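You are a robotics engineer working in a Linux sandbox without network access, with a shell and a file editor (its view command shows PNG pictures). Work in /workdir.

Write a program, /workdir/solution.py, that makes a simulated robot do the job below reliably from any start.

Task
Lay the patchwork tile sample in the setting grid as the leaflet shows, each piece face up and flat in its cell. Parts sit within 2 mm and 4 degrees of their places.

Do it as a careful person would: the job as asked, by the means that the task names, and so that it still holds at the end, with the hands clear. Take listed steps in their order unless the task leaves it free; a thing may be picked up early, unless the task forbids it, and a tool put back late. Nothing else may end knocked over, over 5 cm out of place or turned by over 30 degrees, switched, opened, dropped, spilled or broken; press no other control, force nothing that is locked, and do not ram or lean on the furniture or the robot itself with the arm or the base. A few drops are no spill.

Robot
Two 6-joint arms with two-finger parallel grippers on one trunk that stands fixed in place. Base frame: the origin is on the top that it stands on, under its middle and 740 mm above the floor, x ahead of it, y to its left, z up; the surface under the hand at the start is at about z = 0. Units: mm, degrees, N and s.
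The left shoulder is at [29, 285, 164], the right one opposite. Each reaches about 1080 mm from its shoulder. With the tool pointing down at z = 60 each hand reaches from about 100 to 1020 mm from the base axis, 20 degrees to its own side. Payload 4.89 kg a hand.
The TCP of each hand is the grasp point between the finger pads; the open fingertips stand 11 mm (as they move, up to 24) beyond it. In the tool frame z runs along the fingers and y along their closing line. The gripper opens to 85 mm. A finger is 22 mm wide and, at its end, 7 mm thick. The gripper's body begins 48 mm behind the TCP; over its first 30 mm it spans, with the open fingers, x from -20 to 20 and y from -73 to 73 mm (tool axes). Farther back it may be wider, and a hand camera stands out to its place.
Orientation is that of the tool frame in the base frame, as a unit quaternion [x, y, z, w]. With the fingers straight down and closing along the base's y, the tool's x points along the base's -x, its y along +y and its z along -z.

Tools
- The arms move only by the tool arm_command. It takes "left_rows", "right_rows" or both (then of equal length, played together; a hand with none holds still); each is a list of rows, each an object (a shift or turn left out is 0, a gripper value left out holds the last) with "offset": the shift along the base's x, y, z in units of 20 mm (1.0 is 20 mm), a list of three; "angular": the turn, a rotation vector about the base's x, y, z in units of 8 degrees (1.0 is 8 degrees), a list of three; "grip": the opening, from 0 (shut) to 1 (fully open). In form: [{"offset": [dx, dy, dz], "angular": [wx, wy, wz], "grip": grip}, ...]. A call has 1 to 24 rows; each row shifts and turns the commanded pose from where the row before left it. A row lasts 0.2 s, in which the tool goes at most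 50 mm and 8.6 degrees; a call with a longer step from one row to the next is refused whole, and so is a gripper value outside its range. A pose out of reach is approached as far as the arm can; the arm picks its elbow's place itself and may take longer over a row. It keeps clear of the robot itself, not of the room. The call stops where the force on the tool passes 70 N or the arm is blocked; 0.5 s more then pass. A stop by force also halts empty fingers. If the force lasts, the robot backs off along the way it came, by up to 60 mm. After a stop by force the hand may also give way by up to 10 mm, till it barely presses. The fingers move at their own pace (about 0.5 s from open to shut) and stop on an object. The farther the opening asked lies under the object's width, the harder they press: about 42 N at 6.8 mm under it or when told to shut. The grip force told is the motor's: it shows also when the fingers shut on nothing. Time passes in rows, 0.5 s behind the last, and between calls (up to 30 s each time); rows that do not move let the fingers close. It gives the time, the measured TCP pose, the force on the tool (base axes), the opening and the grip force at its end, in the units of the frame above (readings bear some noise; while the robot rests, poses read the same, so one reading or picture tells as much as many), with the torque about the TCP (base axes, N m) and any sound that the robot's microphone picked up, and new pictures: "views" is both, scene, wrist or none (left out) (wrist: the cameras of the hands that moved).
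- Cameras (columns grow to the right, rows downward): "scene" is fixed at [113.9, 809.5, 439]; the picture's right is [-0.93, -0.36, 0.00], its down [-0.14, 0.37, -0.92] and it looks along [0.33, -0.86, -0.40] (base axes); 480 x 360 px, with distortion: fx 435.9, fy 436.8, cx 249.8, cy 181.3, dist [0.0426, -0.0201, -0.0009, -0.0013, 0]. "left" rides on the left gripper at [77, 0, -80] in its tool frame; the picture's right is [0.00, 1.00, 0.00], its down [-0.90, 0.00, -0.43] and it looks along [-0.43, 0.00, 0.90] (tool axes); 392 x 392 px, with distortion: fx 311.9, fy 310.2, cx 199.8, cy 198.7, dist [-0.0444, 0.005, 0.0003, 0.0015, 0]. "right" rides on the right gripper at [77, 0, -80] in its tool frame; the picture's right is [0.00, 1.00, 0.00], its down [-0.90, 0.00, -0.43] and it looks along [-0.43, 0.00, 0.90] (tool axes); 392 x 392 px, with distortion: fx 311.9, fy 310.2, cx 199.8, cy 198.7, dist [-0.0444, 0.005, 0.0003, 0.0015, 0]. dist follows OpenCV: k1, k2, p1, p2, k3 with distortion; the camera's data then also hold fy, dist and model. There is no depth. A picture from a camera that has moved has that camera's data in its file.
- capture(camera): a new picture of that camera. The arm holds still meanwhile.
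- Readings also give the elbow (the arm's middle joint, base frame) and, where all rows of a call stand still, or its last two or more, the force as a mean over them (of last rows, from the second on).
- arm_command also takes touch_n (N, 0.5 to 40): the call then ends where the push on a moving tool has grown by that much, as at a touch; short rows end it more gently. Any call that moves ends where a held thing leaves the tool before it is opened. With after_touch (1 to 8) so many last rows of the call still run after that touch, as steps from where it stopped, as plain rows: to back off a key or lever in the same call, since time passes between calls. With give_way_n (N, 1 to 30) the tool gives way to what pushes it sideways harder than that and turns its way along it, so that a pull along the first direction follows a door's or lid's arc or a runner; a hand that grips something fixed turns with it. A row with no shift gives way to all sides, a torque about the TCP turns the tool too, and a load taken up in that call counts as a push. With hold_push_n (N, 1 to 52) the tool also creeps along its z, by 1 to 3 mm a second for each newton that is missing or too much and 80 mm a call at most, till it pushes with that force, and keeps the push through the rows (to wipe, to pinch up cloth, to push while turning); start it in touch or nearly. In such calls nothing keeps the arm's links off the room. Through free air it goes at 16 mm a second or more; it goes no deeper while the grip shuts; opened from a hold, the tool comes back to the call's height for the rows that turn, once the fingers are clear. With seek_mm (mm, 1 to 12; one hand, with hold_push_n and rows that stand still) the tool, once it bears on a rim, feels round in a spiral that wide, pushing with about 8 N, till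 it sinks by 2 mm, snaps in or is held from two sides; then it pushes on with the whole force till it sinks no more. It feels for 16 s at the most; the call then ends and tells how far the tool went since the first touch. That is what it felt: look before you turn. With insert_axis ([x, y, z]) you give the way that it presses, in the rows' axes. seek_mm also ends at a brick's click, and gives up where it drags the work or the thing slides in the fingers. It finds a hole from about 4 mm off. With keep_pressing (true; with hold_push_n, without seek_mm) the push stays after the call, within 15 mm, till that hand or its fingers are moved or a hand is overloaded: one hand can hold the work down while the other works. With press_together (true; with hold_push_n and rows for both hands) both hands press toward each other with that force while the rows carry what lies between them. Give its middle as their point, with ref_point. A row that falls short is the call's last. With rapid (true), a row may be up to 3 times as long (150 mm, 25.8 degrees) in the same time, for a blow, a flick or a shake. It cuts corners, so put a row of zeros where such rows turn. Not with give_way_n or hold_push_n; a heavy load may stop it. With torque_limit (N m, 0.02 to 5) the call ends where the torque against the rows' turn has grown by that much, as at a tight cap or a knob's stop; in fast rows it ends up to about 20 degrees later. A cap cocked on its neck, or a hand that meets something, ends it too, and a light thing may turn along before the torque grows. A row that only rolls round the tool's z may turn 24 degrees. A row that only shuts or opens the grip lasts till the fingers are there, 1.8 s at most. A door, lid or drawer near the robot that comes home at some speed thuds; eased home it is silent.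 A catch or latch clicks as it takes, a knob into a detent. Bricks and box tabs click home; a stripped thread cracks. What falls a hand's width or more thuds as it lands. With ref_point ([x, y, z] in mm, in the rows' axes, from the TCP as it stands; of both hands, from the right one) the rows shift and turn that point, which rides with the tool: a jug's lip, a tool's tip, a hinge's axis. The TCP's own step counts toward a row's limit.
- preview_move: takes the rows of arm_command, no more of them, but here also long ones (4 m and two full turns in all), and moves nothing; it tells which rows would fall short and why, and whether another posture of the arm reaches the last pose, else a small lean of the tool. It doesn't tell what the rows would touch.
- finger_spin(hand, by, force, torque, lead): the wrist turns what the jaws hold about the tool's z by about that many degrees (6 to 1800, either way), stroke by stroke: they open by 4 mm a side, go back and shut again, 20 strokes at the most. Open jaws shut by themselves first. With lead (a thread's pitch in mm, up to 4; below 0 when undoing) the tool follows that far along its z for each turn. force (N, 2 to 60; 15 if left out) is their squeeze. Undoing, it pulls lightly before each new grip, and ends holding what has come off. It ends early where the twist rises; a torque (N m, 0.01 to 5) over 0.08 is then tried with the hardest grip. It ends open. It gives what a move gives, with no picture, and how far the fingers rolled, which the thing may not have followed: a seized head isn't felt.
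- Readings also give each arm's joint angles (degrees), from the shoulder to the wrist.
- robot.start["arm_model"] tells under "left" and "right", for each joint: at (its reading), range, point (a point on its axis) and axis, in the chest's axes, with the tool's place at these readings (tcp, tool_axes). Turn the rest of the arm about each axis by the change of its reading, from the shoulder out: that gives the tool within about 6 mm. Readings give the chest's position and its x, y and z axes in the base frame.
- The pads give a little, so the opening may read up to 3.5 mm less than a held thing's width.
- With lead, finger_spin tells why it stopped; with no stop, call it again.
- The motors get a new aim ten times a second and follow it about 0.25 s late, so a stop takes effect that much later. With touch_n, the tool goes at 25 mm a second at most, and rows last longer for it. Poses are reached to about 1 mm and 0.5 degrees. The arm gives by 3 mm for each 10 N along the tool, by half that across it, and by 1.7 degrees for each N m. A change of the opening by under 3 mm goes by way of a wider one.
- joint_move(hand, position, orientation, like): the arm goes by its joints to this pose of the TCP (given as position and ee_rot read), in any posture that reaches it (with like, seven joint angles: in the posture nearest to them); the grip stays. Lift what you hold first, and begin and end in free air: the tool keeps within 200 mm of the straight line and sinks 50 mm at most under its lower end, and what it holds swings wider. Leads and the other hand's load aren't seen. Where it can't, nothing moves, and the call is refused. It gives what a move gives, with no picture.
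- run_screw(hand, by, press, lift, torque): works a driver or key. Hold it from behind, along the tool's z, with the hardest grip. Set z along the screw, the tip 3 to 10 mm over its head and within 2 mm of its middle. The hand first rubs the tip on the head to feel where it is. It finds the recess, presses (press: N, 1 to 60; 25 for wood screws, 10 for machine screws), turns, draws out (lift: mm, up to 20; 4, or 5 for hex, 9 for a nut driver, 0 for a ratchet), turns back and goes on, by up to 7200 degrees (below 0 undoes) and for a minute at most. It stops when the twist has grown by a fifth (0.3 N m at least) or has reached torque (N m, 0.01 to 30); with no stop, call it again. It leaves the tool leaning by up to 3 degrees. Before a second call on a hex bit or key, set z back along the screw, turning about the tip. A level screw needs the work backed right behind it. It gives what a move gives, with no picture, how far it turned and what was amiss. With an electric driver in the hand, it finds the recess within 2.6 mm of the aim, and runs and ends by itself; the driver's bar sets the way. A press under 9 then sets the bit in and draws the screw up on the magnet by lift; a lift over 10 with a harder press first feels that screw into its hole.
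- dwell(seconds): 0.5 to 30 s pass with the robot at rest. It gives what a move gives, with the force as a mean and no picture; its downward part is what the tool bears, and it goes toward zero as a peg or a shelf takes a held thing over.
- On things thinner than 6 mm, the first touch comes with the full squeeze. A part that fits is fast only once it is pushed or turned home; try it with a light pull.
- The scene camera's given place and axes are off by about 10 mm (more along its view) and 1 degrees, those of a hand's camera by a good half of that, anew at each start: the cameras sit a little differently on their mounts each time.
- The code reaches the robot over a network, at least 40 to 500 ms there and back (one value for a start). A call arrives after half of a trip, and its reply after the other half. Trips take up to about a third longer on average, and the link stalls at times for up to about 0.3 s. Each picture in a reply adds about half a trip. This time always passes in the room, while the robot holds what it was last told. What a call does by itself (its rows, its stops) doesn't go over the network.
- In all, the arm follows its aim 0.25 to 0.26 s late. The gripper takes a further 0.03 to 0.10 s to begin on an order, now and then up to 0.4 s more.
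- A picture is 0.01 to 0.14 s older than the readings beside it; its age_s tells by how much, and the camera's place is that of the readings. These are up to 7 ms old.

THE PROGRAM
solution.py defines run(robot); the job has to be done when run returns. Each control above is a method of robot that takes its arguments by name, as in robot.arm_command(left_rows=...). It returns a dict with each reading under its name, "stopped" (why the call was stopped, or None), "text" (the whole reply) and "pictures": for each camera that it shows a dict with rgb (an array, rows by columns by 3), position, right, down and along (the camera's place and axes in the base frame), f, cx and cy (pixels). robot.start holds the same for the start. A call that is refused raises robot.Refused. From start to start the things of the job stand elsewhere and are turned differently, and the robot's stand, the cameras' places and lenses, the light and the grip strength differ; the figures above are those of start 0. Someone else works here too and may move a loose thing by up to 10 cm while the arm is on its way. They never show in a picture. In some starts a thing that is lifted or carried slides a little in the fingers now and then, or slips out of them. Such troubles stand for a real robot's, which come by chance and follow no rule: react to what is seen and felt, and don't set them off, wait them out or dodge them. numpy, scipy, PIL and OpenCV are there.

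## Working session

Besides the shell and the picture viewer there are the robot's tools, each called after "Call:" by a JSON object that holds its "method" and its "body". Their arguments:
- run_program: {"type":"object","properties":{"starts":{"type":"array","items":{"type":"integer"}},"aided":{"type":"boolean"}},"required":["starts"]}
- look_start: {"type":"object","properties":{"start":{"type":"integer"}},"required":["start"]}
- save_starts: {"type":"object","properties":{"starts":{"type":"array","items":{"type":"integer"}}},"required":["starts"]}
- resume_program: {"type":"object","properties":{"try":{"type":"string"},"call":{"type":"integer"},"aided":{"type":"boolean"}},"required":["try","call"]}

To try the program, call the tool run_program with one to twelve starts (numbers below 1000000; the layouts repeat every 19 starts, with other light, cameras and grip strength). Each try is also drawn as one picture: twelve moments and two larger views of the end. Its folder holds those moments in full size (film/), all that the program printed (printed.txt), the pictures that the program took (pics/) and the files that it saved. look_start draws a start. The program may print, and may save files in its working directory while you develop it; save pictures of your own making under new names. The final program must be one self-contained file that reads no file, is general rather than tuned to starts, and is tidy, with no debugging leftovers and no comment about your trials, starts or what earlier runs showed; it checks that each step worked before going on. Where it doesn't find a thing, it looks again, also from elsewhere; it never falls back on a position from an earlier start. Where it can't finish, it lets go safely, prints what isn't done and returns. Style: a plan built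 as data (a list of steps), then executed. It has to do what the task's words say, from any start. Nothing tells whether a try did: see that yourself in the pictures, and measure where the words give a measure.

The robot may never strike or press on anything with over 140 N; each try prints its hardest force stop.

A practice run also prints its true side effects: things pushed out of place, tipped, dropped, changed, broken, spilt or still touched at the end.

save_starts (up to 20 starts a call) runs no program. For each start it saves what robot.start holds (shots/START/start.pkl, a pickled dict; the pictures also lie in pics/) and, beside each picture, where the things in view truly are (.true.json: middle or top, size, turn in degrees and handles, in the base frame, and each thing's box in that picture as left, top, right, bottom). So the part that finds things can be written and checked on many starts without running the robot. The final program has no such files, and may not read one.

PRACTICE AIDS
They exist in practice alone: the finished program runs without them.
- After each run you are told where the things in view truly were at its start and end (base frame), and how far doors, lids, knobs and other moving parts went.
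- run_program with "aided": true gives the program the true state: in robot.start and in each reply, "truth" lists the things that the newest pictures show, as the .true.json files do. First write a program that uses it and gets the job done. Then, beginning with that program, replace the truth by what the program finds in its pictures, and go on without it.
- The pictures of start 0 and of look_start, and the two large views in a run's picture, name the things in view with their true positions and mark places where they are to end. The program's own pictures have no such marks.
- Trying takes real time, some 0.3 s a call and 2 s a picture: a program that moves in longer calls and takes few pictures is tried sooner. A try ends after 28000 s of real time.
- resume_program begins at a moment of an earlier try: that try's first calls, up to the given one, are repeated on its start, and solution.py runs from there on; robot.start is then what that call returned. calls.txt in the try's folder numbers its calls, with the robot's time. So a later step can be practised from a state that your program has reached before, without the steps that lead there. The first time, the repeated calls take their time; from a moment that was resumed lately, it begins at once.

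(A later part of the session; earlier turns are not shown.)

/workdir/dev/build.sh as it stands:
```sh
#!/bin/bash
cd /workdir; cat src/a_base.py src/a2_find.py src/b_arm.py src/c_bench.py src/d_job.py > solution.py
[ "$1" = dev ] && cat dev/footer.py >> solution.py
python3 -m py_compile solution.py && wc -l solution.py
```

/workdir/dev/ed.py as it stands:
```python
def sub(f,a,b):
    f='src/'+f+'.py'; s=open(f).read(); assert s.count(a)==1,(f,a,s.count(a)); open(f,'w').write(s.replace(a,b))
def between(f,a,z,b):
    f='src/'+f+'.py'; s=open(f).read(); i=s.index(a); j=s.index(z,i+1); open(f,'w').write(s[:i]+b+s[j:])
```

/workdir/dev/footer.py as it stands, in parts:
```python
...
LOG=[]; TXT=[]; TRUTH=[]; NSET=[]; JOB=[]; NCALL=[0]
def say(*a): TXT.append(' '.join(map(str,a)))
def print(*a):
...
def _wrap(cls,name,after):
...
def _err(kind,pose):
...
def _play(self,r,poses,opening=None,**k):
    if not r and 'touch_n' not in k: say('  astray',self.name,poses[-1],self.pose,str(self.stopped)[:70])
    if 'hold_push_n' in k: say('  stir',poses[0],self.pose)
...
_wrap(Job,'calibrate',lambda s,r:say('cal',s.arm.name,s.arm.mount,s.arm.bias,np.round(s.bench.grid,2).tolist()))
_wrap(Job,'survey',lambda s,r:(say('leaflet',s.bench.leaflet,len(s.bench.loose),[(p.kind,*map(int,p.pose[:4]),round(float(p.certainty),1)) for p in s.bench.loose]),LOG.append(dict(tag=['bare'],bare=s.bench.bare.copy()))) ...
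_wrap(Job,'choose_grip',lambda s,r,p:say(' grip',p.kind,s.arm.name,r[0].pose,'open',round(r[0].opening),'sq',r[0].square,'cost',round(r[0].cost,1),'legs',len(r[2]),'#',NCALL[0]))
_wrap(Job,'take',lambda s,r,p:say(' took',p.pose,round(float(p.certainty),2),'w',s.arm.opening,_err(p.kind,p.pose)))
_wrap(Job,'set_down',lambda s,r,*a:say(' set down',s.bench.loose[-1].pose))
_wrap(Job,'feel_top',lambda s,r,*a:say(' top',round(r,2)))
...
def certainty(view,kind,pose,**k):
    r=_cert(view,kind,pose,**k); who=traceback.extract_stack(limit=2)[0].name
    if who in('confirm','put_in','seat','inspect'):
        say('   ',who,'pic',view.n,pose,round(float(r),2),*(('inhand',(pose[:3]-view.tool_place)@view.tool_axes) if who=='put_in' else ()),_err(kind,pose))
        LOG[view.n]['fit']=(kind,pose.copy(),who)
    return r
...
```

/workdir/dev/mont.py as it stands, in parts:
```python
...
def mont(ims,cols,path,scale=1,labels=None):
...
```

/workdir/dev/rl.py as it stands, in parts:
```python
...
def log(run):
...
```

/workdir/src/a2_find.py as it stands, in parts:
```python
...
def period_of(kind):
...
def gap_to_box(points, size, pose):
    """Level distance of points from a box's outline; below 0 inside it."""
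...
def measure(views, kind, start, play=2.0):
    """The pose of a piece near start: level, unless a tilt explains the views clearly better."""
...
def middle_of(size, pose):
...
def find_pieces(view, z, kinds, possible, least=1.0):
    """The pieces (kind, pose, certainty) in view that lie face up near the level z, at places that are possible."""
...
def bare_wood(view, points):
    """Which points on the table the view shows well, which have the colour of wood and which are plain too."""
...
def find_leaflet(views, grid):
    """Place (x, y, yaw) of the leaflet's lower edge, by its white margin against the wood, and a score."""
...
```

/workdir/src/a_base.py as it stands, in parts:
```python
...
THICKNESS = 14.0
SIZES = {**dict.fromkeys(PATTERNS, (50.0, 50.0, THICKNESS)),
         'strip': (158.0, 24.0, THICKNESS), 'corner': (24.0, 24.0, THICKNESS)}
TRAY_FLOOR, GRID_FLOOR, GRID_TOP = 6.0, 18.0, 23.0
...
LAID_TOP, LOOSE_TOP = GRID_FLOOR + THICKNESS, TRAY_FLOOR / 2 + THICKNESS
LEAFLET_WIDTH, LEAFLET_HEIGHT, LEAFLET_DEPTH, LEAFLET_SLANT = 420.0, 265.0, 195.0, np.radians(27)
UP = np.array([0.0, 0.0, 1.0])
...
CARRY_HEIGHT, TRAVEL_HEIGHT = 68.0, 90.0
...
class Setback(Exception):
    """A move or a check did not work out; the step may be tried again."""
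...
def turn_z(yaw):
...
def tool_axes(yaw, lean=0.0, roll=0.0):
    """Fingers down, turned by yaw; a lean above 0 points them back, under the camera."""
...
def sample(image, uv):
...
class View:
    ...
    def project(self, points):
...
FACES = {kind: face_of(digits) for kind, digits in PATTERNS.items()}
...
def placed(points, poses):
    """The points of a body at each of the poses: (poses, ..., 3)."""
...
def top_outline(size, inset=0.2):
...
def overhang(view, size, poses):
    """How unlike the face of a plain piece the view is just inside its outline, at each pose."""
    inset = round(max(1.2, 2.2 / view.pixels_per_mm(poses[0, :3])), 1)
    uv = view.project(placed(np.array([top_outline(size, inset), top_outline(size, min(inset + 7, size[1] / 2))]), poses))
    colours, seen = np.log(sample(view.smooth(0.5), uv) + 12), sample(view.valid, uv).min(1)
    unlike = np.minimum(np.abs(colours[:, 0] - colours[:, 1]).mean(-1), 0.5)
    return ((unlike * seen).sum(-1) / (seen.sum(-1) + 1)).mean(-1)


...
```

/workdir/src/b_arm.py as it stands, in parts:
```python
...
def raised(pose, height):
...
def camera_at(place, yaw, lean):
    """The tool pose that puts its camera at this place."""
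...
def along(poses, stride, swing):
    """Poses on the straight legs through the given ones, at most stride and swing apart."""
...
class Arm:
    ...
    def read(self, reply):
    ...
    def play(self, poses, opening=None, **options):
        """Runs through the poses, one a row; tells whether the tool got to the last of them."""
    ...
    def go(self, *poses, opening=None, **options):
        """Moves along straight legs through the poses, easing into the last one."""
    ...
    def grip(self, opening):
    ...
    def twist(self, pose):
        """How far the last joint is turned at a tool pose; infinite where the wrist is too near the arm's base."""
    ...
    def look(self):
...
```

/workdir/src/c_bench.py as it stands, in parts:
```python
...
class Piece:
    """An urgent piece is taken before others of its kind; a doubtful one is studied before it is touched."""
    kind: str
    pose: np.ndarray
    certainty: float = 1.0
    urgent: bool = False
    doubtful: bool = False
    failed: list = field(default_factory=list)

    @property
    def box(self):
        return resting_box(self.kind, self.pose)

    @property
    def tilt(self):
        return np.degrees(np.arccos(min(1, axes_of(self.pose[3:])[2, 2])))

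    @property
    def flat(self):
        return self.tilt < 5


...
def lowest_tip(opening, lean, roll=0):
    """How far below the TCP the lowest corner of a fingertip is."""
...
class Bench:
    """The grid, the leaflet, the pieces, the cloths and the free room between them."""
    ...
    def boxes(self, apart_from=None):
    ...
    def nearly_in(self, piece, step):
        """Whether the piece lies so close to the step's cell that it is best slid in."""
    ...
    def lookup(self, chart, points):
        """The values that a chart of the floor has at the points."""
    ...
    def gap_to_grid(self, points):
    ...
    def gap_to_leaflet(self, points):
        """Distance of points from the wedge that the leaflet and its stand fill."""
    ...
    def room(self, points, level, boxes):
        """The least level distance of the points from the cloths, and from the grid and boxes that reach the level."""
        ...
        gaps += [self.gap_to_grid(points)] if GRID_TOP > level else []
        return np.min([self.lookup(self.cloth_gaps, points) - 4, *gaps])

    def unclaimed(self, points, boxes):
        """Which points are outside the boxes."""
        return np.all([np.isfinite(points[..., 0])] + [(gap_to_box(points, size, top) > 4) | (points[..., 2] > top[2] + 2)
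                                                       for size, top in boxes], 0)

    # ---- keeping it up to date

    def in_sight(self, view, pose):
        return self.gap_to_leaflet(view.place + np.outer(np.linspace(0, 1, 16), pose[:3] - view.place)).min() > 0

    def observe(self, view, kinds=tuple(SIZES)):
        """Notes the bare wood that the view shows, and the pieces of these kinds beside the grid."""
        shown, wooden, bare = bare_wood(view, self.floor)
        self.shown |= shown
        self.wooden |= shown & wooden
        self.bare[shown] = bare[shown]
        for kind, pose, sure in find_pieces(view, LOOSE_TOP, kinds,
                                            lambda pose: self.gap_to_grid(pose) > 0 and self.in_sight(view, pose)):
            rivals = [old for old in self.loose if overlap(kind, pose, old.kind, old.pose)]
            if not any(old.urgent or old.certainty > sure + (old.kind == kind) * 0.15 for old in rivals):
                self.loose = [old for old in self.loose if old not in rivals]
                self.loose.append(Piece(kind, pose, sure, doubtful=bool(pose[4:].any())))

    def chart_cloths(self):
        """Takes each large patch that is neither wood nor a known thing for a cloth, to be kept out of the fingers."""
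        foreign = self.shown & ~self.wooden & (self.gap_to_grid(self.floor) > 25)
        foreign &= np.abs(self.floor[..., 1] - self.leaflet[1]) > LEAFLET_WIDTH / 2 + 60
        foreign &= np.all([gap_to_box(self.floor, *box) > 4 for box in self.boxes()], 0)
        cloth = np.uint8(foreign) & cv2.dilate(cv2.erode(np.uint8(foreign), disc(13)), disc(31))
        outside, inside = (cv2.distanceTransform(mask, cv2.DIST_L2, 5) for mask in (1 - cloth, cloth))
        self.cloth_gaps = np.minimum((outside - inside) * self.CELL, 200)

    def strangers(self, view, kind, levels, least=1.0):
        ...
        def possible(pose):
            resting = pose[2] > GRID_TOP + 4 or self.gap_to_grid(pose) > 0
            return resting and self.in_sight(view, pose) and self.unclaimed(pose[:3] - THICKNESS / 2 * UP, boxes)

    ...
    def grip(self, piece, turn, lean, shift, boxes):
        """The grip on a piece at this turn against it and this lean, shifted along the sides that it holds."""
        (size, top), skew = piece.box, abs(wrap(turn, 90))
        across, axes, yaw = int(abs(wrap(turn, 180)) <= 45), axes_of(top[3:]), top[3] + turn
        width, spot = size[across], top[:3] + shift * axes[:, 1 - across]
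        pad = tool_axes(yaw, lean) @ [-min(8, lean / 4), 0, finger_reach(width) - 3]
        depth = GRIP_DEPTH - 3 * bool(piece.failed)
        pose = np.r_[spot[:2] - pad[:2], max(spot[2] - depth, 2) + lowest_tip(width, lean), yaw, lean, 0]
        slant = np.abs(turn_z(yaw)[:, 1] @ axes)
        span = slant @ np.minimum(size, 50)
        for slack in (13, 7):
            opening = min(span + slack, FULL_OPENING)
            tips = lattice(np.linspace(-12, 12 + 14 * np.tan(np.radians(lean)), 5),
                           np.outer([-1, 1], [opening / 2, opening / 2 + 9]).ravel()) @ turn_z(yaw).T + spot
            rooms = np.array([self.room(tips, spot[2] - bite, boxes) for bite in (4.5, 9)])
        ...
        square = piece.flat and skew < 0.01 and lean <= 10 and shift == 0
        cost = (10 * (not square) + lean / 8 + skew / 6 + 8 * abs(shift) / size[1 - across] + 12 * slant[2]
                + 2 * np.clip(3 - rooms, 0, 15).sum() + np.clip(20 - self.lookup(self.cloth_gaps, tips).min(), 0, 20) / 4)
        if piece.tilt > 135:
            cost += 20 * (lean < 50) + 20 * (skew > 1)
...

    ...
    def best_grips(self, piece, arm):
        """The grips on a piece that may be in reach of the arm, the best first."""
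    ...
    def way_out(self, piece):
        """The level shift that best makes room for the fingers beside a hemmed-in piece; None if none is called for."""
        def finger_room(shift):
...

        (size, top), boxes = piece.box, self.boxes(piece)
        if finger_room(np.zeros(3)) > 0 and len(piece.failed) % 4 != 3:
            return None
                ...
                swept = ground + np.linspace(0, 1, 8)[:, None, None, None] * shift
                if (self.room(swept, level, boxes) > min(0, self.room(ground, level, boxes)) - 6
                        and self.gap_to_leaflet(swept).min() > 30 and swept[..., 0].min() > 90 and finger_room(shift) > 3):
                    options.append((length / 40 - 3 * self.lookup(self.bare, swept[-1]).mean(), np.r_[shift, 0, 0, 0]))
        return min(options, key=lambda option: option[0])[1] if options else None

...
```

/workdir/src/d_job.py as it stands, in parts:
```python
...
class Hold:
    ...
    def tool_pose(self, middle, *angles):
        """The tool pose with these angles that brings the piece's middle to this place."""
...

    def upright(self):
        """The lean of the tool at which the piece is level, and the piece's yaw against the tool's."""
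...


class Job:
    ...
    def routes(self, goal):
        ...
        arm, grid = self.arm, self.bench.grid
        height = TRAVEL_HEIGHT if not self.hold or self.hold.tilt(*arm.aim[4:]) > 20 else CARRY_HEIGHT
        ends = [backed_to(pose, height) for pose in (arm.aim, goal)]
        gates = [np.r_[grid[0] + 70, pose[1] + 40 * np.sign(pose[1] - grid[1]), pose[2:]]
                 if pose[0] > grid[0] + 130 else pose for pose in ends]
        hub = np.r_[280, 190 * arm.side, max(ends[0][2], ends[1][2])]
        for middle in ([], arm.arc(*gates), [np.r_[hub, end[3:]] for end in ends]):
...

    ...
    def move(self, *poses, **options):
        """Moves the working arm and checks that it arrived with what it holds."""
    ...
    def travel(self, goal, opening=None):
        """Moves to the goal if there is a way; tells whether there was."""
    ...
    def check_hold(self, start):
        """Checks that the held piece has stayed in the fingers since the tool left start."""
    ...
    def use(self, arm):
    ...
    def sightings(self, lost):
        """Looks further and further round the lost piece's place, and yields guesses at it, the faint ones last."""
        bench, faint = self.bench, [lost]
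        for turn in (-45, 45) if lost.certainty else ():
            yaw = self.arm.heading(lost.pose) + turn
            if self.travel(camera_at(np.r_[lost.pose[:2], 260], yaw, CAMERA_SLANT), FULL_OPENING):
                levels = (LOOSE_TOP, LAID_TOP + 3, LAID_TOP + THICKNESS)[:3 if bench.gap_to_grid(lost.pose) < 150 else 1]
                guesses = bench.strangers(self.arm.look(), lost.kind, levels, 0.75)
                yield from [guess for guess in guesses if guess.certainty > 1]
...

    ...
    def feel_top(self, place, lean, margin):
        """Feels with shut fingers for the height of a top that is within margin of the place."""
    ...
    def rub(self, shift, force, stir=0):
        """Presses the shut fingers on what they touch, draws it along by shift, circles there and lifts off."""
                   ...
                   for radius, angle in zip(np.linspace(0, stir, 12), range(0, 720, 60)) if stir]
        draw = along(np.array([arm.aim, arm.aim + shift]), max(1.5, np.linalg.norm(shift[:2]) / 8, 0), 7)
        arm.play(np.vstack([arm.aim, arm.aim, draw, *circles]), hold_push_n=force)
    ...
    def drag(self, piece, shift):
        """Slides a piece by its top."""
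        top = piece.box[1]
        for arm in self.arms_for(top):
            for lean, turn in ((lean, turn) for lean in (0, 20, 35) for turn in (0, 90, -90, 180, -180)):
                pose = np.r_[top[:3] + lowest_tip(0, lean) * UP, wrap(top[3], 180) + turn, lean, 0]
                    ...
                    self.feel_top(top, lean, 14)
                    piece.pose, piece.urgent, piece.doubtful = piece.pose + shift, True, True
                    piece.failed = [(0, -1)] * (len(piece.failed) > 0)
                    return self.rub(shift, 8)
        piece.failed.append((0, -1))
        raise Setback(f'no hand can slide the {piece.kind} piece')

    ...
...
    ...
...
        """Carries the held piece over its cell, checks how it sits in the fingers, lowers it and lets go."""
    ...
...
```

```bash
            self.move(*route, grip.near, opening=grip.opening)
            return grip
        views, top, lean = [], None, grip.pose[4]
        for _ in range(2):
            if views and grip.square and piece.kind == 'corner':
                top = self.feel_top(piece.pose, lean, 11)
                self.move(raised(self.arm.aim, 10))
            self.move(*route, opening=grip.opening)
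            views.append(self.arm.look())
            self.confirm(piece, views, top)
            grip = self.bench.grip(piece, grip.turn, lean, grip.shift, self.bench.boxes(piece))
            route = [grip.near]
        return grip

    def take(self, piece, barred):
        """Grips and lifts the piece, if possible with an arm that is not barred; tells whether it can be laid so."""
        grip = self.approach(piece, *self.choose_grip(piece, barred))
        arm, flush = self.arm, piece.flat and abs(wrap(grip.turn, 90)) < 1
        piece.failed.append(tuple(grip.pose[3:5]))
        piece.doubtful = True
        if not arm.go(grip.pose, opening=grip.opening, touch_n=4):
            arm.go(raised(arm.aim, 1))
        elif grip.square:
            arm.settle(grip.pose, 0.8, 4)
        if arm.pose[2] - lowest_tip(grip.width, grip.pose[4]) > piece.box[1][2] - 3:
            raise Setback(f'the fingers do not get down beside the {piece.kind} piece')
        arm.grip(grip.width - SQUEEZE)
        snug = abs(arm.opening - grip.width) < 3
        if not snug and (flush or arm.opening < grip.width):
            arm.grip(grip.opening)
            raise Setback(f'the fingers did not close on the {piece.kind} piece alone')
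        self.bench.loose.remove(piece)
        self.hold = Hold(piece.kind, piece.pose, arm.pose[:3], tool_axes(*arm.pose[3:]), grip.width)
        if snug and not grip.square:
            self.hold.square_up()
        self.move(raised(arm.aim, 4), raised(grip.near, 2))
        return grip.square and arm not in barred

    def let_go(self):
        self.hold = None
        self.arm.grip(self.arm.opening + 5)

    def resting_poses(self, lean, roll):
        """Tool poses with this lean and roll that hold the piece just over a free spot, the best first."""
        arm, hold = self.arm, self.hold
        attitude = tool_axes(0, lean, roll) @ hold.axes
        height = TRAY_FLOOR + 6 + np.abs(attitude[2]) @ SIZES[hold.kind] / 2
        for spot in self.bench.free_spots(hold.kind, arm, 14 if hold.tilt(lean, roll) < 10 else 30):
            yaws = arm.aim[3] + np.arange(-120, 121, 30)
            if hold.kind == 'strip':
                yaws = wrap(spot[3] - angles_of(attitude)[0], 180) + np.array([-180, 0, 180])
            poses = [hold.tool_pose(np.r_[spot[:2], height], yaw, lean, roll) for yaw in yaws]
            poses = [raised(pose, max(0, TRAY_FLOOR + 4 + lowest_tip(hold.width, lean, roll) - pose[2]))
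                     for pose in poses if arm.twist(pose) < 150]
            yield from sorted(poses, key=lambda pose: abs(pose[3] - arm.aim[3]))[:4]

    def set_down(self):
        """Puts the held piece on a free spot, turned face up as far as may be, so that it can be gripped squarely."""
        arm, hold = self.arm, self.hold
        best = min(((lean, roll) for lean in range(-40, 61, 5) for roll in (0, -45, 45)),
                   key=lambda angles: hold.tilt(*angles) + 0.1 * abs(angles[0]) + 0.4 * abs(angles[1]))
        for pose in (pose for angles in (best, arm.aim[4:]) for pose in self.resting_poses(*angles)):
            route = self.way_to(pose, raised(pose, -12))
            if route:
                self.move(*route)
                return self.put_down(24)
        raise Setback(f'there is no free spot for the {hold.kind} piece')

    def put_down(self, depth):
        """Lowers the held piece till it touches, lets go and draws the fingers back."""
        arm, hold = self.arm, self.hold
        arm.touch_down(depth)
        self.check_hold(arm.pose)
        level = hold.tilt(*arm.pose[4:]) < 10 and arm.opening < hold.width + 3
        yaw = hold.piece_pose(arm.pose[:3], tool_axes(*arm.pose[3:]))[3]
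        middle = arm.pose[:3] + tool_axes(*arm.pose[3:]) @ hold.offset
        self.bench.loose.append(Piece(hold.kind, np.r_[middle[:2], LOOSE_TOP, yaw, 0, 0], urgent=True, doubtful=not level))
        self.let_go()
        if not level:
            self.move(backed(arm.aim, 6))
            arm.grip(arm.opening + 10)
        self.move(backed(arm.aim, 35))

    def release_pose(self, step, yaw):
        """The tool pose at which the held piece is level over its cell, the fingertips just above its neighbours."""
        lean, skew = self.hold.upright()
        cell = self.bench.cell(step)
        yaw += wrap(cell[3] - skew - yaw, period_of(step.kind))
        pose = self.hold.tool_pose(np.r_[cell[:2], GRID_TOP + 0.7 + THICKNESS / 2], yaw, lean, 0)
        return raised(pose, max(0, LAID_TOP + 1 + lowest_tip(self.arm.opening, lean) - pose[2]))

    def put_in(self, step, barred):
        """Carries the held piece over its cell, checks how it sits in the fingers, lowers it and lets go."""
        arm, kind = self.arm, step.kind
        poses = [self.release_pose(step, yaw) for yaw in np.arange(-180, 181, period_of(kind)) + step.turn]
        for pose in sorted(poses, key=arm.twist):
            hover = raised(pose, 10) + (kind == 'strip') * np.r_[16 * turn_z(pose[3])[:, 0], 0, 0, 0]
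            route = self.way_to(hover, pose) if arm.twist(pose) < 160 else None
            if route:
                break
        else:
            barred[:] = [arm]
            raise Setback(f'the {arm.name} hand does not reach the cell')
        self.move(*route)
        view = arm.look()
        held = self.hold.piece_pose(view.tool_place, view.tool_axes)
        held = np.r_[held[:3], pose[3] + wrap(held[3] - pose[3], period_of(kind)), 0, 0]
        held = fit_box([view], kind, held, [2.5, 1, 1.5, 1, 2, 0.5])[0]
        if certainty(view, kind, held, held=True) < 0.5:
            raise Setback(f'the {kind} piece does not sit squarely in the fingers')
        self.hold = Hold(kind, held, view.tool_place, view.tool_axes, self.hold.width)
        pose = self.release_pose(step, pose[3])
        if abs(pose[4] - arm.aim[4]) > 8:
            raise Setback(f'the {kind} piece has turned in the fingers')
        if arm.go(raised(pose, 6), pose, touch_n=4):
            arm.settle(pose, 0.55)
        self.check_hold(arm.pose)
        if np.linalg.norm((arm.pose - pose)[:3]) > 2.5:
            raise Setback('something is in the way in the cell')
        self.let_go()
        self.bench.loose.append(Piece(kind, self.bench.cell(step), urgent=True))
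        self.move(raised(arm.aim, 30))

    def seat(self, piece, step, barred):
        """Checks by eye and touch that the piece lies flat in its cell, and eases it in if it rests on a rib."""
        cell, kind = self.bench.cell(step), step.kind
        self.use(self.arm if self.arm not in barred else self.arms[self.arm is self.arms[0]])
        arm, opening = self.arm, SIZES[kind][1] + 25
        yaws = cell[3] + np.arange(-270, 271, period_of(kind) if kind == 'strip' else 90)
        poses = [np.r_[cell[:2], 125 if kind == 'strip' else 90, yaw, 0, 0] for yaw in yaws]
        for above in sorted(poses, key=lambda pose: abs(pose[3] - arm.aim[3])):
            if arm.twist(above) < 160 and self.travel(above, opening):
                break
        else:
            barred[:] = [arm]
            raise Setback(f'the {arm.name} hand does not reach the cell')
        for attempt in range(4):
            if kind != 'strip' or not self.travel(camera_at(np.r_[cell[:2], 215], above[3], 22), opening):
                self.move(above, opening=opening)
            view = arm.look()
            piece.pose = measure([view], kind, cell, 1.5)
            miss = self.bench.miss(piece, step)
            if certainty(view, kind, piece.pose) < 0.6 or np.linalg.norm(miss[:2]) > 7:
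                self.bench.loose.remove(piece)
                self.lost = Piece(kind, cell)
                raise Setback(f'the {kind} piece is not in its cell')
            if self.feel_top(cell, 0, 9) < LAID_TOP + 0.7:
                self.bench.loose.remove(piece)
                self.bench.laid[step] = Piece(kind, cell)
                return self.move(raised(arm.aim, 25))
            self.rub(miss, 4 + attempt, stir=1 + attempt)
        piece.doubtful = True
        piece.failed.append((0, -1))
        raise Setback(f'the {kind} piece does not sink into its cell')

    # ---- the steps

    def free_hand(self):
        if self.hold:
            self.set_down()
        elif self.arm.pose[2] < CARRY_HEIGHT - 5:
            self.move(backed_to(self.arm.aim, TRAVEL_HEIGHT))

    def advance(self, step, barred):
        """Does the next thing that a step calls for. The barred arms cannot work in its cell."""
        bench = self.bench
        if self.lost:
            needed = sum(other.kind == self.lost.kind for other in PLAN if other not in bench.laid)
            if sum(piece.kind == self.lost.kind for piece in bench.loose) < needed:
                self.search(self.lost)
            self.lost = None
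        piece = self.find(step)
        miss, shift = bench.miss(piece, step), None
        if bench.nearly_in(piece, step) and not piece.failed:
            if np.abs(miss).max() < 5:
                return self.seat(piece, step, barred)
            shift = miss
        shift = bench.way_out(piece) if shift is None else shift
        if shift is not None:
            self.drag(piece, shift)
        elif self.take(piece, barred):
            self.put_in(step, barred)

    def persist(self, name, action, done, rounds):
        """Repeats an action, freeing the hand before it, until its work is done."""
        for _ in range(rounds):
            try:
                self.free_hand()
                action()
            except (Setback, self.robot.Refused) as setback:
                print(f'{name}: {setback}')
            if done():
                return
        raise LookupError(f'{name}: too many setbacks')

    def lay(self, step):
        barred = [arm for arm in self.arms if np.isinf(arm.twist(self.bench.cell(step)))]
        self.persist(step.place, lambda: self.advance(step, barred), lambda: step in self.bench.laid, 24)

    def finish(self):
        """Lets go of what is still held and takes the hand away from the work."""
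        for action in (self.free_hand, lambda: self.hold and self.put_down(120), self.free_hand, self.park):
            try:
                if self.bench.grid is not None:
                    action()
            except (Setback, self.robot.Refused) as setback:
                print(f'Clearing the hands: {setback}')


def run(robot):
    job = Job(robot)
    try:
        job.persist('Survey', job.survey, lambda: job.bench.cloth_gaps is not None, 3)
        for step in PLAN:
            job.lay(step)
        for step in job.inspect():
            job.lay(step)
    except (Setback, LookupError, robot.Refused) as reason:
        print(f'Stopped: {reason}.')
    job.finish()
    left = [f'{step.kind}, {step.place}' for step in PLAN if step not in job.bench.laid]
    print('Not done: ' + '; '.join(left) if left else 'All pieces are laid.')
E
dev/build.sh; python3 -m pyflakes solution.py 2>&1 | head; awk 'length>120{print FILENAME": "FNR}' src/*.py
```

```text
1610 solution.py
python3.13: No module named pyflakes
src/a_base.py: 297
src/c_bench.py: 118
src/c_bench.py: 198
src/c_bench.py: 243
src/d_job.py: 206
src/d_job.py: 411
```

```bash
cd /workdir && python3 - <<'E'
import sys,re;sys.path.insert(0,'dev')
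from ed import *
sub('c_bench',"    failed: list = field(default_factory=list)\n","    failed: list = field(default_factory=list)\n    slides: int = 0\n")
sub('c_bench','''    """An urgent piece is taken before others of its kind; a doubtful one is studied before it is touched."""''',
'''    """An urgent piece is taken before others of its kind; a doubtful one is studied before it is touched.

    failed holds the yaw and lean of the grips that were tried on it; slides counts the tries at sliding it.
    """''')
between('c_bench',"    def unclaimed(","    # ---- keeping",'''    def unclaimed(self, points, boxes):
        """Which points are outside the boxes."""
        free = np.ones(points.shape[:-1], bool)
        for size, top in boxes:
            free &= (gap_to_box(points, size, top) > 4) | (points[..., 2] > top[2] + 2)
        return free

''')
between('c_bench',"    def in_sight(","        self.shown |= shown",'''    def in_sight(self, view, points):
        """Which points the leaflet does not hide."""
        rays = view.place + np.multiply.outer(np.linspace(0, 1, 16), points - view.place)
        return self.gap_to_leaflet(rays).min(0) > 0

    def observe(self, view, kinds=tuple(SIZES)):
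        """Notes the bare wood that the view shows, and the pieces of these kinds beside the grid."""
        def possible(pose):
            return self.gap_to_grid(pose) > 0 and self.in_sight(view, pose[:3])

        shown, wooden, bare = bare_wood(view, self.floor)
        shown[shown] = self.in_sight(view, self.floor[shown])
''')
sub('c_bench',"""find_pieces(view, LOOSE_TOP, kinds,
                                            lambda pose: self.gap_to_grid(pose) > 0 and self.in_sight(view, pose)):""","find_pieces(view, LOOSE_TOP, kinds, possible):")
sub('c_bench',"""        foreign = self.shown & ~self.wooden & (self.gap_to_grid(self.floor) > 25)
        foreign &= np.abs(self.floor[..., 1] - self.leaflet[1]) > LEAFLET_WIDTH / 2 + 60
        foreign &= np.all([gap_to_box(self.floor, *box) > 4 for box in self.boxes()], 0)
""","""        foreign = self.shown & ~self.wooden & (self.gap_to_grid(self.floor) > 25)
        foreign &= (self.gap_to_leaflet(self.floor) > 25) & self.unclaimed(self.floor, self.boxes())
""")
sub('c_bench',"            return resting and self.in_sight(view, pose) and self.unclaimed(pose[:3] - THICKNESS / 2 * UP, boxes)",
"            return resting and self.in_sight(view, pose[:3]) and self.unclaimed(middle_of(SIZES[kind], pose), boxes)")
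sub('c_bench',"""        cost = (10 * (not square) + lean / 8 + skew / 6 + 8 * abs(shift) / size[1 - across] + 12 * slant[2]
                + 2 * np.clip(3 - rooms, 0, 15).sum() + np.clip(20 - self.lookup(self.cloth_gaps, tips).min(), 0, 20) / 4)
""","""        cost = 10 * (not square) + lean / 8 + skew / 6 + 8 * abs(shift) / size[1 - across] + 12 * slant[2]
        cost += 2 * np.clip(3 - rooms, 0, 15).sum() + np.clip(20 - self.lookup(self.cloth_gaps, tips).min(), 0, 20) / 4
""")
sub('c_bench',"        if finger_room(np.zeros(3)) > 0 and len(piece.failed) % 4 != 3:","        if piece.slides > 3 or finger_room(np.zeros(3)) > 0 and len(piece.failed) < 3:")
sub('c_bench',"""                if (self.room(swept, level, boxes) > min(0, self.room(ground, level, boxes)) - 6
                        and self.gap_to_leaflet(swept).min() > 30 and swept[..., 0].min() > 90 and finger_room(shift) > 3):
""","""                clear = self.room(swept, level, boxes) > min(0, self.room(ground, level, boxes)) - 6
                clear &= self.gap_to_leaflet(swept).min() > 20 and swept[-1, ..., 0].min() > min(90, ground[..., 0].min())
                if clear and finger_room(shift) > 3:
""")
sub('c_bench',"""                clear &= self.gap_to_leaflet(swept).min() > 20 and swept[-1, ..., 0].min() > min(90, ground[..., 0].min())
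                if clear and finger_room(shift) > 3:
""","""                inward = swept[-1, ..., 0].min() > min(90, ground[..., 0].min())
                if clear and inward and self.gap_to_leaflet(swept[-1]).min() > 20 and finger_room(shift) > 3:
""")
sub('a_base',"""    uv = view.project(placed(np.array([top_outline(size, inset), top_outline(size, min(inset + 7, size[1] / 2))]), poses))
""","""    outlines = np.array([top_outline(size, inset), top_outline(size, min(inset + 7, size[1] / 2))])
    uv = view.project(placed(outlines, poses))
""")
sub('d_job',"""        height = TRAVEL_HEIGHT if not self.hold or self.hold.tilt(*arm.aim[4:]) > 20 else CARRY_HEIGHT
""","""        height = TRAVEL_HEIGHT
        if self.hold:
            hang = max(self.hold.hang(*angles) for angles in np.linspace(arm.aim[4:], goal[4:], 4))
            height = max(CARRY_HEIGHT, LAID_TOP + 9 + hang)
""")
sub('d_job',"    def upright(self):",'''    def hang(self, lean, roll):
        """How far below the TCP the piece reaches at this lean and roll of the tool."""
        up = tool_axes(0, lean, roll)[2]
        return np.abs(up @ self.axes) @ SIZES[self.kind] / 2 - up @ self.offset

    def upright(self):''')
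sub('d_job',"""        height = TRAY_FLOOR + 6 + np.abs(attitude[2]) @ SIZES[hold.kind] / 2
""","""        height = TRAY_FLOOR + 6 + max(hold.hang(lean, roll), lowest_tip(hold.width, lean, roll))
""")
sub('d_job',"""            poses = [hold.tool_pose(np.r_[spot[:2], height], yaw, lean, roll) for yaw in yaws]
            poses = [raised(pose, max(0, TRAY_FLOOR + 4 + lowest_tip(hold.width, lean, roll) - pose[2]))
                     for pose in poses if arm.twist(pose) < 150]
""","""            poses = [hold.tool_pose(spot[:3], yaw, lean, roll) for yaw in yaws]
            poses = [raised(pose, height - pose[2]) for pose in poses if arm.twist(pose) < 150]
""")
sub('d_job',"""                levels = (LOOSE_TOP, LAID_TOP + 3, LAID_TOP + THICKNESS)[:3 if bench.gap_to_grid(lost.pose) < 150 else 1]
""","")
sub('d_job',"""        bench, faint = self.bench, [lost]
""","""        bench, faint, levels = self.bench, [lost], [LOOSE_TOP]
        if bench.gap_to_grid(lost.pose) < 150:
            levels += [LAID_TOP + 3, LAID_TOP + THICKNESS]
""")
sub('d_job',"max(1.5, np.linalg.norm(shift[:2]) / 8, 0), 7)","max(1.5, np.linalg.norm(shift[:2]) / (8 if stir else 20)), 7)")
sub('d_job',"""        draw = along(np.array([arm.aim, arm.aim + shift]), max(1.5, np.linalg.norm(shift[:2]) / (8 if stir else 20)), 7)
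""","""        stride = max(1.5, np.linalg.norm(shift[:2]) / (20 - len(circles)))
        draw = along(np.array([arm.aim, arm.aim + shift]), stride, 7)
""")
sub('d_job',"""        top = piece.box[1]
        for arm""","""        top = piece.box[1]
        piece.slides += 1
        for arm""")
sub('d_job',"""                    piece.pose, piece.urgent, piece.doubtful = piece.pose + shift, True, True
                    piece.failed = [(0, -1)] * (len(piece.failed) > 0)
                    return self.rub(shift, 8)
        piece.failed.append((0, -1))
""","""                    piece.pose, piece.urgent, piece.doubtful, piece.failed = piece.pose + shift, True, True, []
                    return self.rub(shift, 8)
""")
sub('d_job',"""        self.bench.loose.append(Piece(hold.kind, np.r_[middle[:2], LOOSE_TOP, yaw, 0, 0], urgent=True, doubtful=not level))
""","""        pose = np.r_[middle[:2], LOOSE_TOP, yaw, 0, 0]
        self.bench.loose.append(Piece(hold.kind, pose, urgent=True, doubtful=not level))
""")
between('d_job',"    def seat(","    # ---- the steps",'''    def go_over(self, cell, height, period, opening):
        """Brings a hand to this height over a cell and square to it, the working one if it can; gives its pose."""
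        for arm in sorted(self.arms, key=lambda arm: arm is not self.arm):
            self.use(arm)
            for yaw in sorted(cell[3] + np.arange(-360, 360, period), key=lambda yaw: abs(yaw - arm.aim[3])):
                pose = np.r_[cell[:2], height, yaw, 0, 0]
                if arm.twist(pose) < 160 and self.travel(pose, opening):
                    return pose
        raise Setback('no hand reaches the cell')

    def seat(self, piece, step):
        """Checks by eye and touch that the piece lies flat in its cell, and eases it in if it rests on a rib."""
        cell, kind, opening = self.bench.cell(step), step.kind, SIZES[step.kind][1] + 25
        for attempt in range(4):
            above = self.go_over(cell, 110 if kind == 'strip' else 90, period_of(kind), opening)
            if kind == 'strip':
                self.travel(camera_at(np.r_[cell[:2], 215], above[3], 22))
            view = self.arm.look()
            piece.pose = measure([view], kind, cell, 1.5)
            miss = self.bench.miss(piece, step)
            if certainty(view, kind, piece.pose) < 0.6 or np.linalg.norm(miss[:2]) > 7:
                self.bench.loose.remove(piece)
                self.lost = Piece(kind, cell)
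                raise Setback(f'the {kind} piece is not in its cell')
            if self.feel_top(cell, 0, 9) < LAID_TOP + 0.7:
                self.bench.loose.remove(piece)
                self.bench.laid[step] = Piece(kind, cell)
                return self.move(raised(self.arm.aim, 25))
            self.rub(miss, 4 + attempt, stir=1 + attempt)
        piece.doubtful = True
        piece.slides += 2
        raise Setback(f'the {kind} piece does not sink into its cell')

''')
between('d_job',"        miss, shift = bench.miss(piece, step), None","    def persist(",'''        near = bench.nearly_in(piece, step) and piece.slides < 4
        shift = bench.miss(piece, step) if near else bench.way_out(piece)
        if near and np.abs(shift).max() < 5:
            self.seat(piece, step)
        elif shift is not None:
            self.drag(piece, shift)
        elif self.take(piece, barred):
            self.put_in(step, barred)

''')
s=open('dev/footer.py').read()
s=s.replace("""    if not r and 'touch_n' not in k: say(""","""    if not r and k.get('touch_n')==4: say('  touched',poses[-1],self.pose,str(self.stopped)[:150])
    if not r and 'touch_n' not in k: say(""")
s=s.replace("lambda s,r,p:say(' grip',p.kind,s.arm.name,r[0].pose,'open',round(r[0].opening),'sq',r[0].square,'cost',round(r[0].cost,1),'legs',len(r[2]),","lambda s,r,p,b:say(' grip',p.kind,s.arm.name,r[0].pose,'turn',r[0].turn,'shift',r[0].shift,'open',round(r[0].opening),'sq',r[0].square,'room',round(r[0].room),'cost',round(r[0].cost,1),'legs',len(r[1]),")
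s=s.replace("lambda s,r,p:say(' took'","lambda s,r,p,b:say(' took'")
s=s.replace("_wrap(Job,'set_down',lambda s,r,*a:say(' set down',s.bench.loose[-1].pose))","""_wrap(Job,'put_down',lambda s,r,*a:say(' set down',s.bench.loose[-1].pose,'tool',s.arm.aim[3:],'doubt',s.bench.loose[-1].doubtful))
def _study(s,r,p):
    say(' study',p.kind,r,p.pose,round(float(p.certainty),2),'pic',len(LOG)-1,_err(p.kind,p.pose))
    for l in LOG[-3:]:
        if 'study' in l['tag']: l['fit']=(p.kind,p.pose.copy(),'study')
_wrap(Job,'study',_study)
_wrap(Job,'drag',lambda s,r,p,sh:say(' drag',p.kind,sh))
_wrap(Job,'inspect',lambda s,r:say('INSPECT',[x.place for x in r]))
_wrap(Bench,'changes',lambda s,r,a,v,k:say('  changes pic',v.n,[(*map(int,p.pose[:4]),round(float(p.certainty),1)) for p in r]))
_wrap(Bench,'strangers',lambda s,r,v,*a:say('  strangers pic',v.n,[(*map(int,p.pose),round(float(p.certainty),1)) for p in r]))""")
s=re.sub(r"_wrap\(Bench,'observe'.*\n","",s)
s=s.replace("if who in('confirm','put_in','seat','inspect'):","if who in('confirm','put_in','seat'):")
s=s.replace("_wrap(Job,'survey',lambda s,r:(","_wrap(Job,'survey',lambda s,r:(")
open('dev/footer.py','w').write(s)
E
cat > dev/stress.py <<'E'

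RNG=np.random.default_rng(int(time.time()*1000)%2**32); NDROP=[0]
_move=Job.move
def _smove(self,*poses,**k):
    who=traceback.extract_stack(limit=2)[0].name; arm=self.arm
    if not(self.hold and who=='put_in' and NDROP[0]<MAXDROP and RNG.random()<PDROP[self.hold.kind if self.hold.kind not in FACES else 'tile']): return _move(self,*poses,**k)
    NDROP[0]+=1; start=arm.pose; path=along(np.vstack([arm.aim,*poses]),20,4); g=self.bench.gap_to_grid(path)
    wild=RNG.random()<PWILD
    w=np.where(g>60,1.0,.001) if wild else np.exp(-((g-5)/25)**2)+.25
    i=RNG.choice(len(path),p=w/w.sum()); _move(self,*path[1:i+1:2],path[i]); width=self.hold.width
    if wild:
        ang=(0,RNG.choice([-45,45])) if self.hold.kind=='strip' else (RNG.uniform(50,80),0)
        self.travel(np.r_[arm.aim[:2],RNG.uniform(90,130),arm.aim[3],ang])
    hold,self.hold=self.hold,None
    arm.play(np.vstack([arm.aim,*path[i+1:i+7:2]]) if not wild else arm.aim[None].copy(),width+25); arm.go(raised(arm.aim,25)); arm.grip(width-5)
    self.hold=hold; say('DROPPED',hold.kind,'wild' if wild else '',path[i][:2]); self.check_hold(start)
Job.move=_smove
MAXDROP,PWILD,PDROP=8,.3,dict(tile=.3,strip=.45,corner=.45)
E
cat > dev/t_plan.py <<'E'
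import sys,ast;sys.path.insert(0,'dev')
from rl import *
from multiprocessing import Pool
class A(Arm):
    def __init__(s,side): s.side=side; s.base=np.array([60.,420*side])
def one(run):
    L=log(run); b=Bench(); T=open(f'runs/{run}/trace.txt').read().split('\n'); out=[]
    b.grid=np.array(ast.literal_eval([t for t in T if t.startswith('cal')][-1].split('] ')[-1]))
    W={l['cam']:l['wood'] for l in L if l.get('wood') is not None}; V=[]
    for n,l in enumerate(L):
        if l['tag']==['bare']: break
        if 'calibrate' in l['tag'] or 'locate_grid' in l['tag']: continue
        v=view(run,n); v.wood=W[l['cam']]; V.append(v)
    b.leaflet,_=find_leaflet(V,b.grid); acc=np.zeros(b.floor.shape,np.uint8)
    for v in V: b.observe(v); sh=bare_wood(v,b.floor)[0]; acc[sh]=sample(v.rgb,v.project(b.floor))[sh]
    b.chart_cloths(); m=b.cloth_gaps<0; acc[m]=acc[m]//2+np.uint8([127,0,0]); acc=cv2.resize(acc,None,fx=1.5,fy=1.5)
    for p in b.loose:
        g=b.best_grips(p,A(np.sign(p.pose[1]-b.grid[1])))[0]; w=b.way_out(p); cg=b.lookup(b.cloth_gaps,p.pose[:3])
        if w is not None or g.room<3 or cg<45 or p.doubtful: out.append(f"  {p.kind} {p.pose.round()} cloth {cg:.0f} grip yaw {g.pose[3]:.0f} lean {g.pose[4]} shift {g.shift} room {g.room:.0f} cost {g.cost:.0f} out {w}")
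        for s in (-1,1):
            q=(p.pose[:3]+np.array([[-11,s*(g.opening/2+4),0],[11,s*(g.opening/2+4),0]])@turn_z(g.pose[3]).T-b.floor[0,0])/2
            cv2.line(acc,tuple(np.int32(q[0,[1,0]])),tuple(np.int32(q[1,[1,0]])),(0,0,255),2)
    print(run,len(b.loose),*out,sep='\n',flush=True); return acc[::-1,::-1][20:,30:-30]
with Pool(2) as pool: ims=pool.map(one,sys.argv[1:],1)
mont(ims[:6],2,'tmp/a.png')
E
dev/build.sh dev;  awk 'length>120{print FILENAME": "FNR}' src/*.py; export OMP_NUM_THREADS=1 OPENBLAS_NUM_THREADS=1; time python3 dev/t_plan.py 019_start17 019_start4 020_start13 019_start0 019_start11 020_start7 019_start9 019_start2 019_start10 019_start1 020_start3 017_start12 017_start6
```

```text
1720 solution.py
019_start4
17
  corner [ 347. -381.   17.   73.    0.    0.] cloth 29 grip yaw -107 lean 0.0 shift 0 room 14 cost 2 out None
019_start17
16
  corner [ 246. -431.   18.   67.    0.    0.] cloth 17 grip yaw 67 lean 30.0 shift 6.0 room 6 cost 20 out None
019_start0
17
020_start13
17
019_start11
17
020_start7
17
019_start9
16
  corner [ 211. -384.   17.   11.    0.    0.] cloth 39 grip yaw 11 lean 20.0 shift 0 room 4 cost 16 out None
019_start2
17
  strip [ 369. -377.   15.  178.    0.    0.] cloth 40 grip yaw -2 lean 0.0 shift 0 room 7 cost 3 out None
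019_start10
17
019_start1
17
020_start3
17
017_start12
17
017_start6
17
  corner [ 363. -380.   17.   63.    0.    0.] cloth 34 grip yaw 63 lean 0.0 shift 0 room 18 cost 1 out None
real	9m25.606s
user	17m11.943s
sys	0m15.072s
```

View /workdir/tmp/a.png

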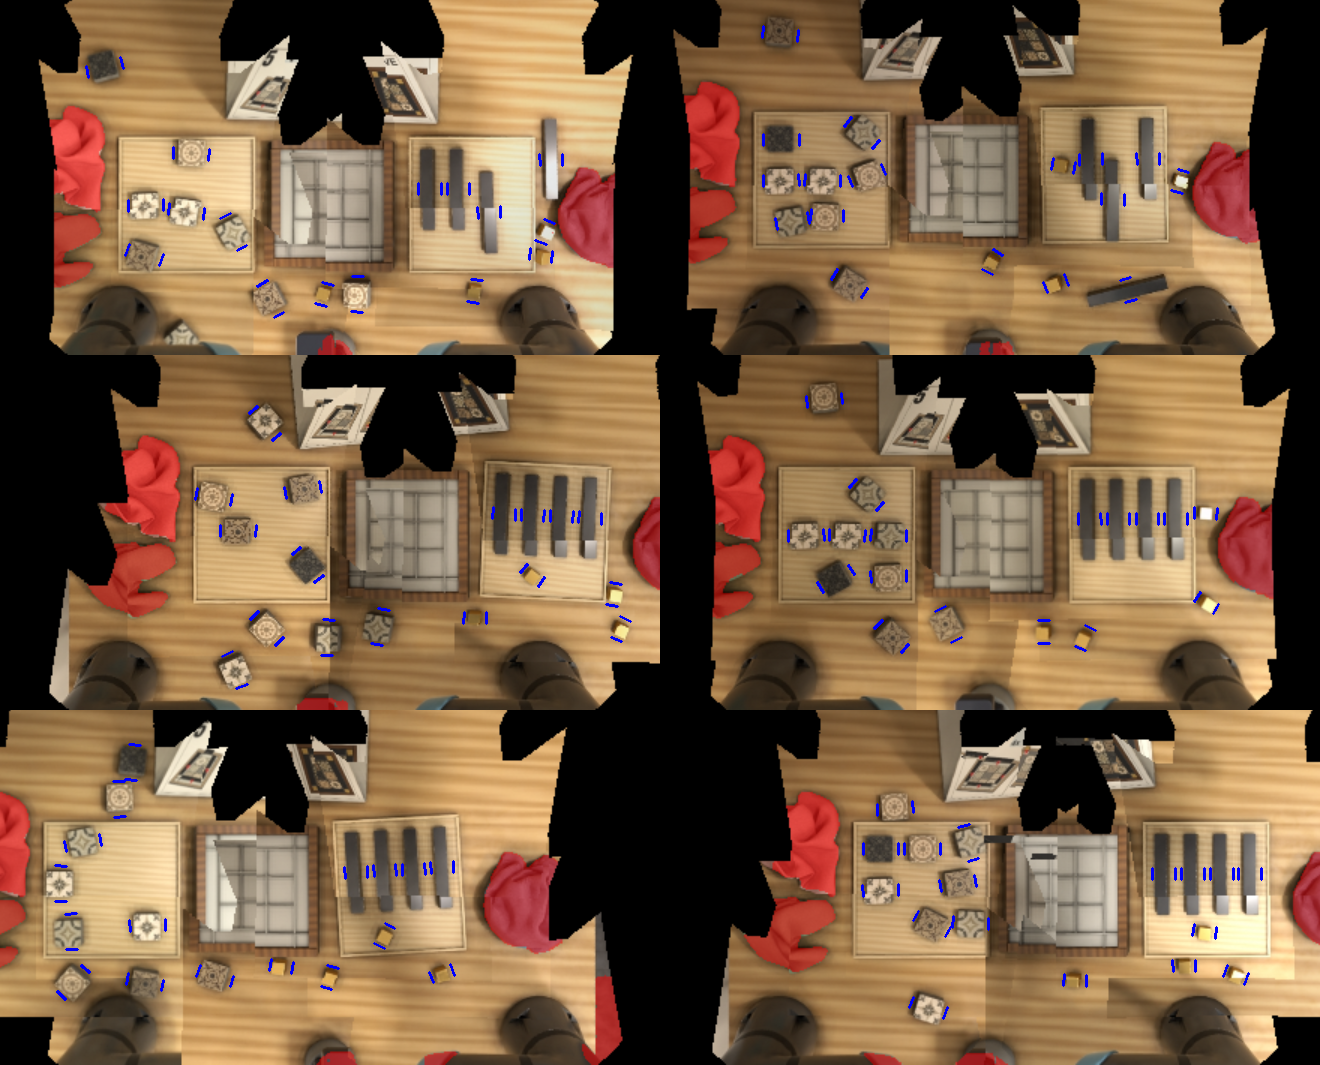

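```bash
cd /workdir; dev/build.sh dev && cat dev/stress.py >> solution.py && python3 -m py_compile solution.py
```

```text
1720 solution.py
```

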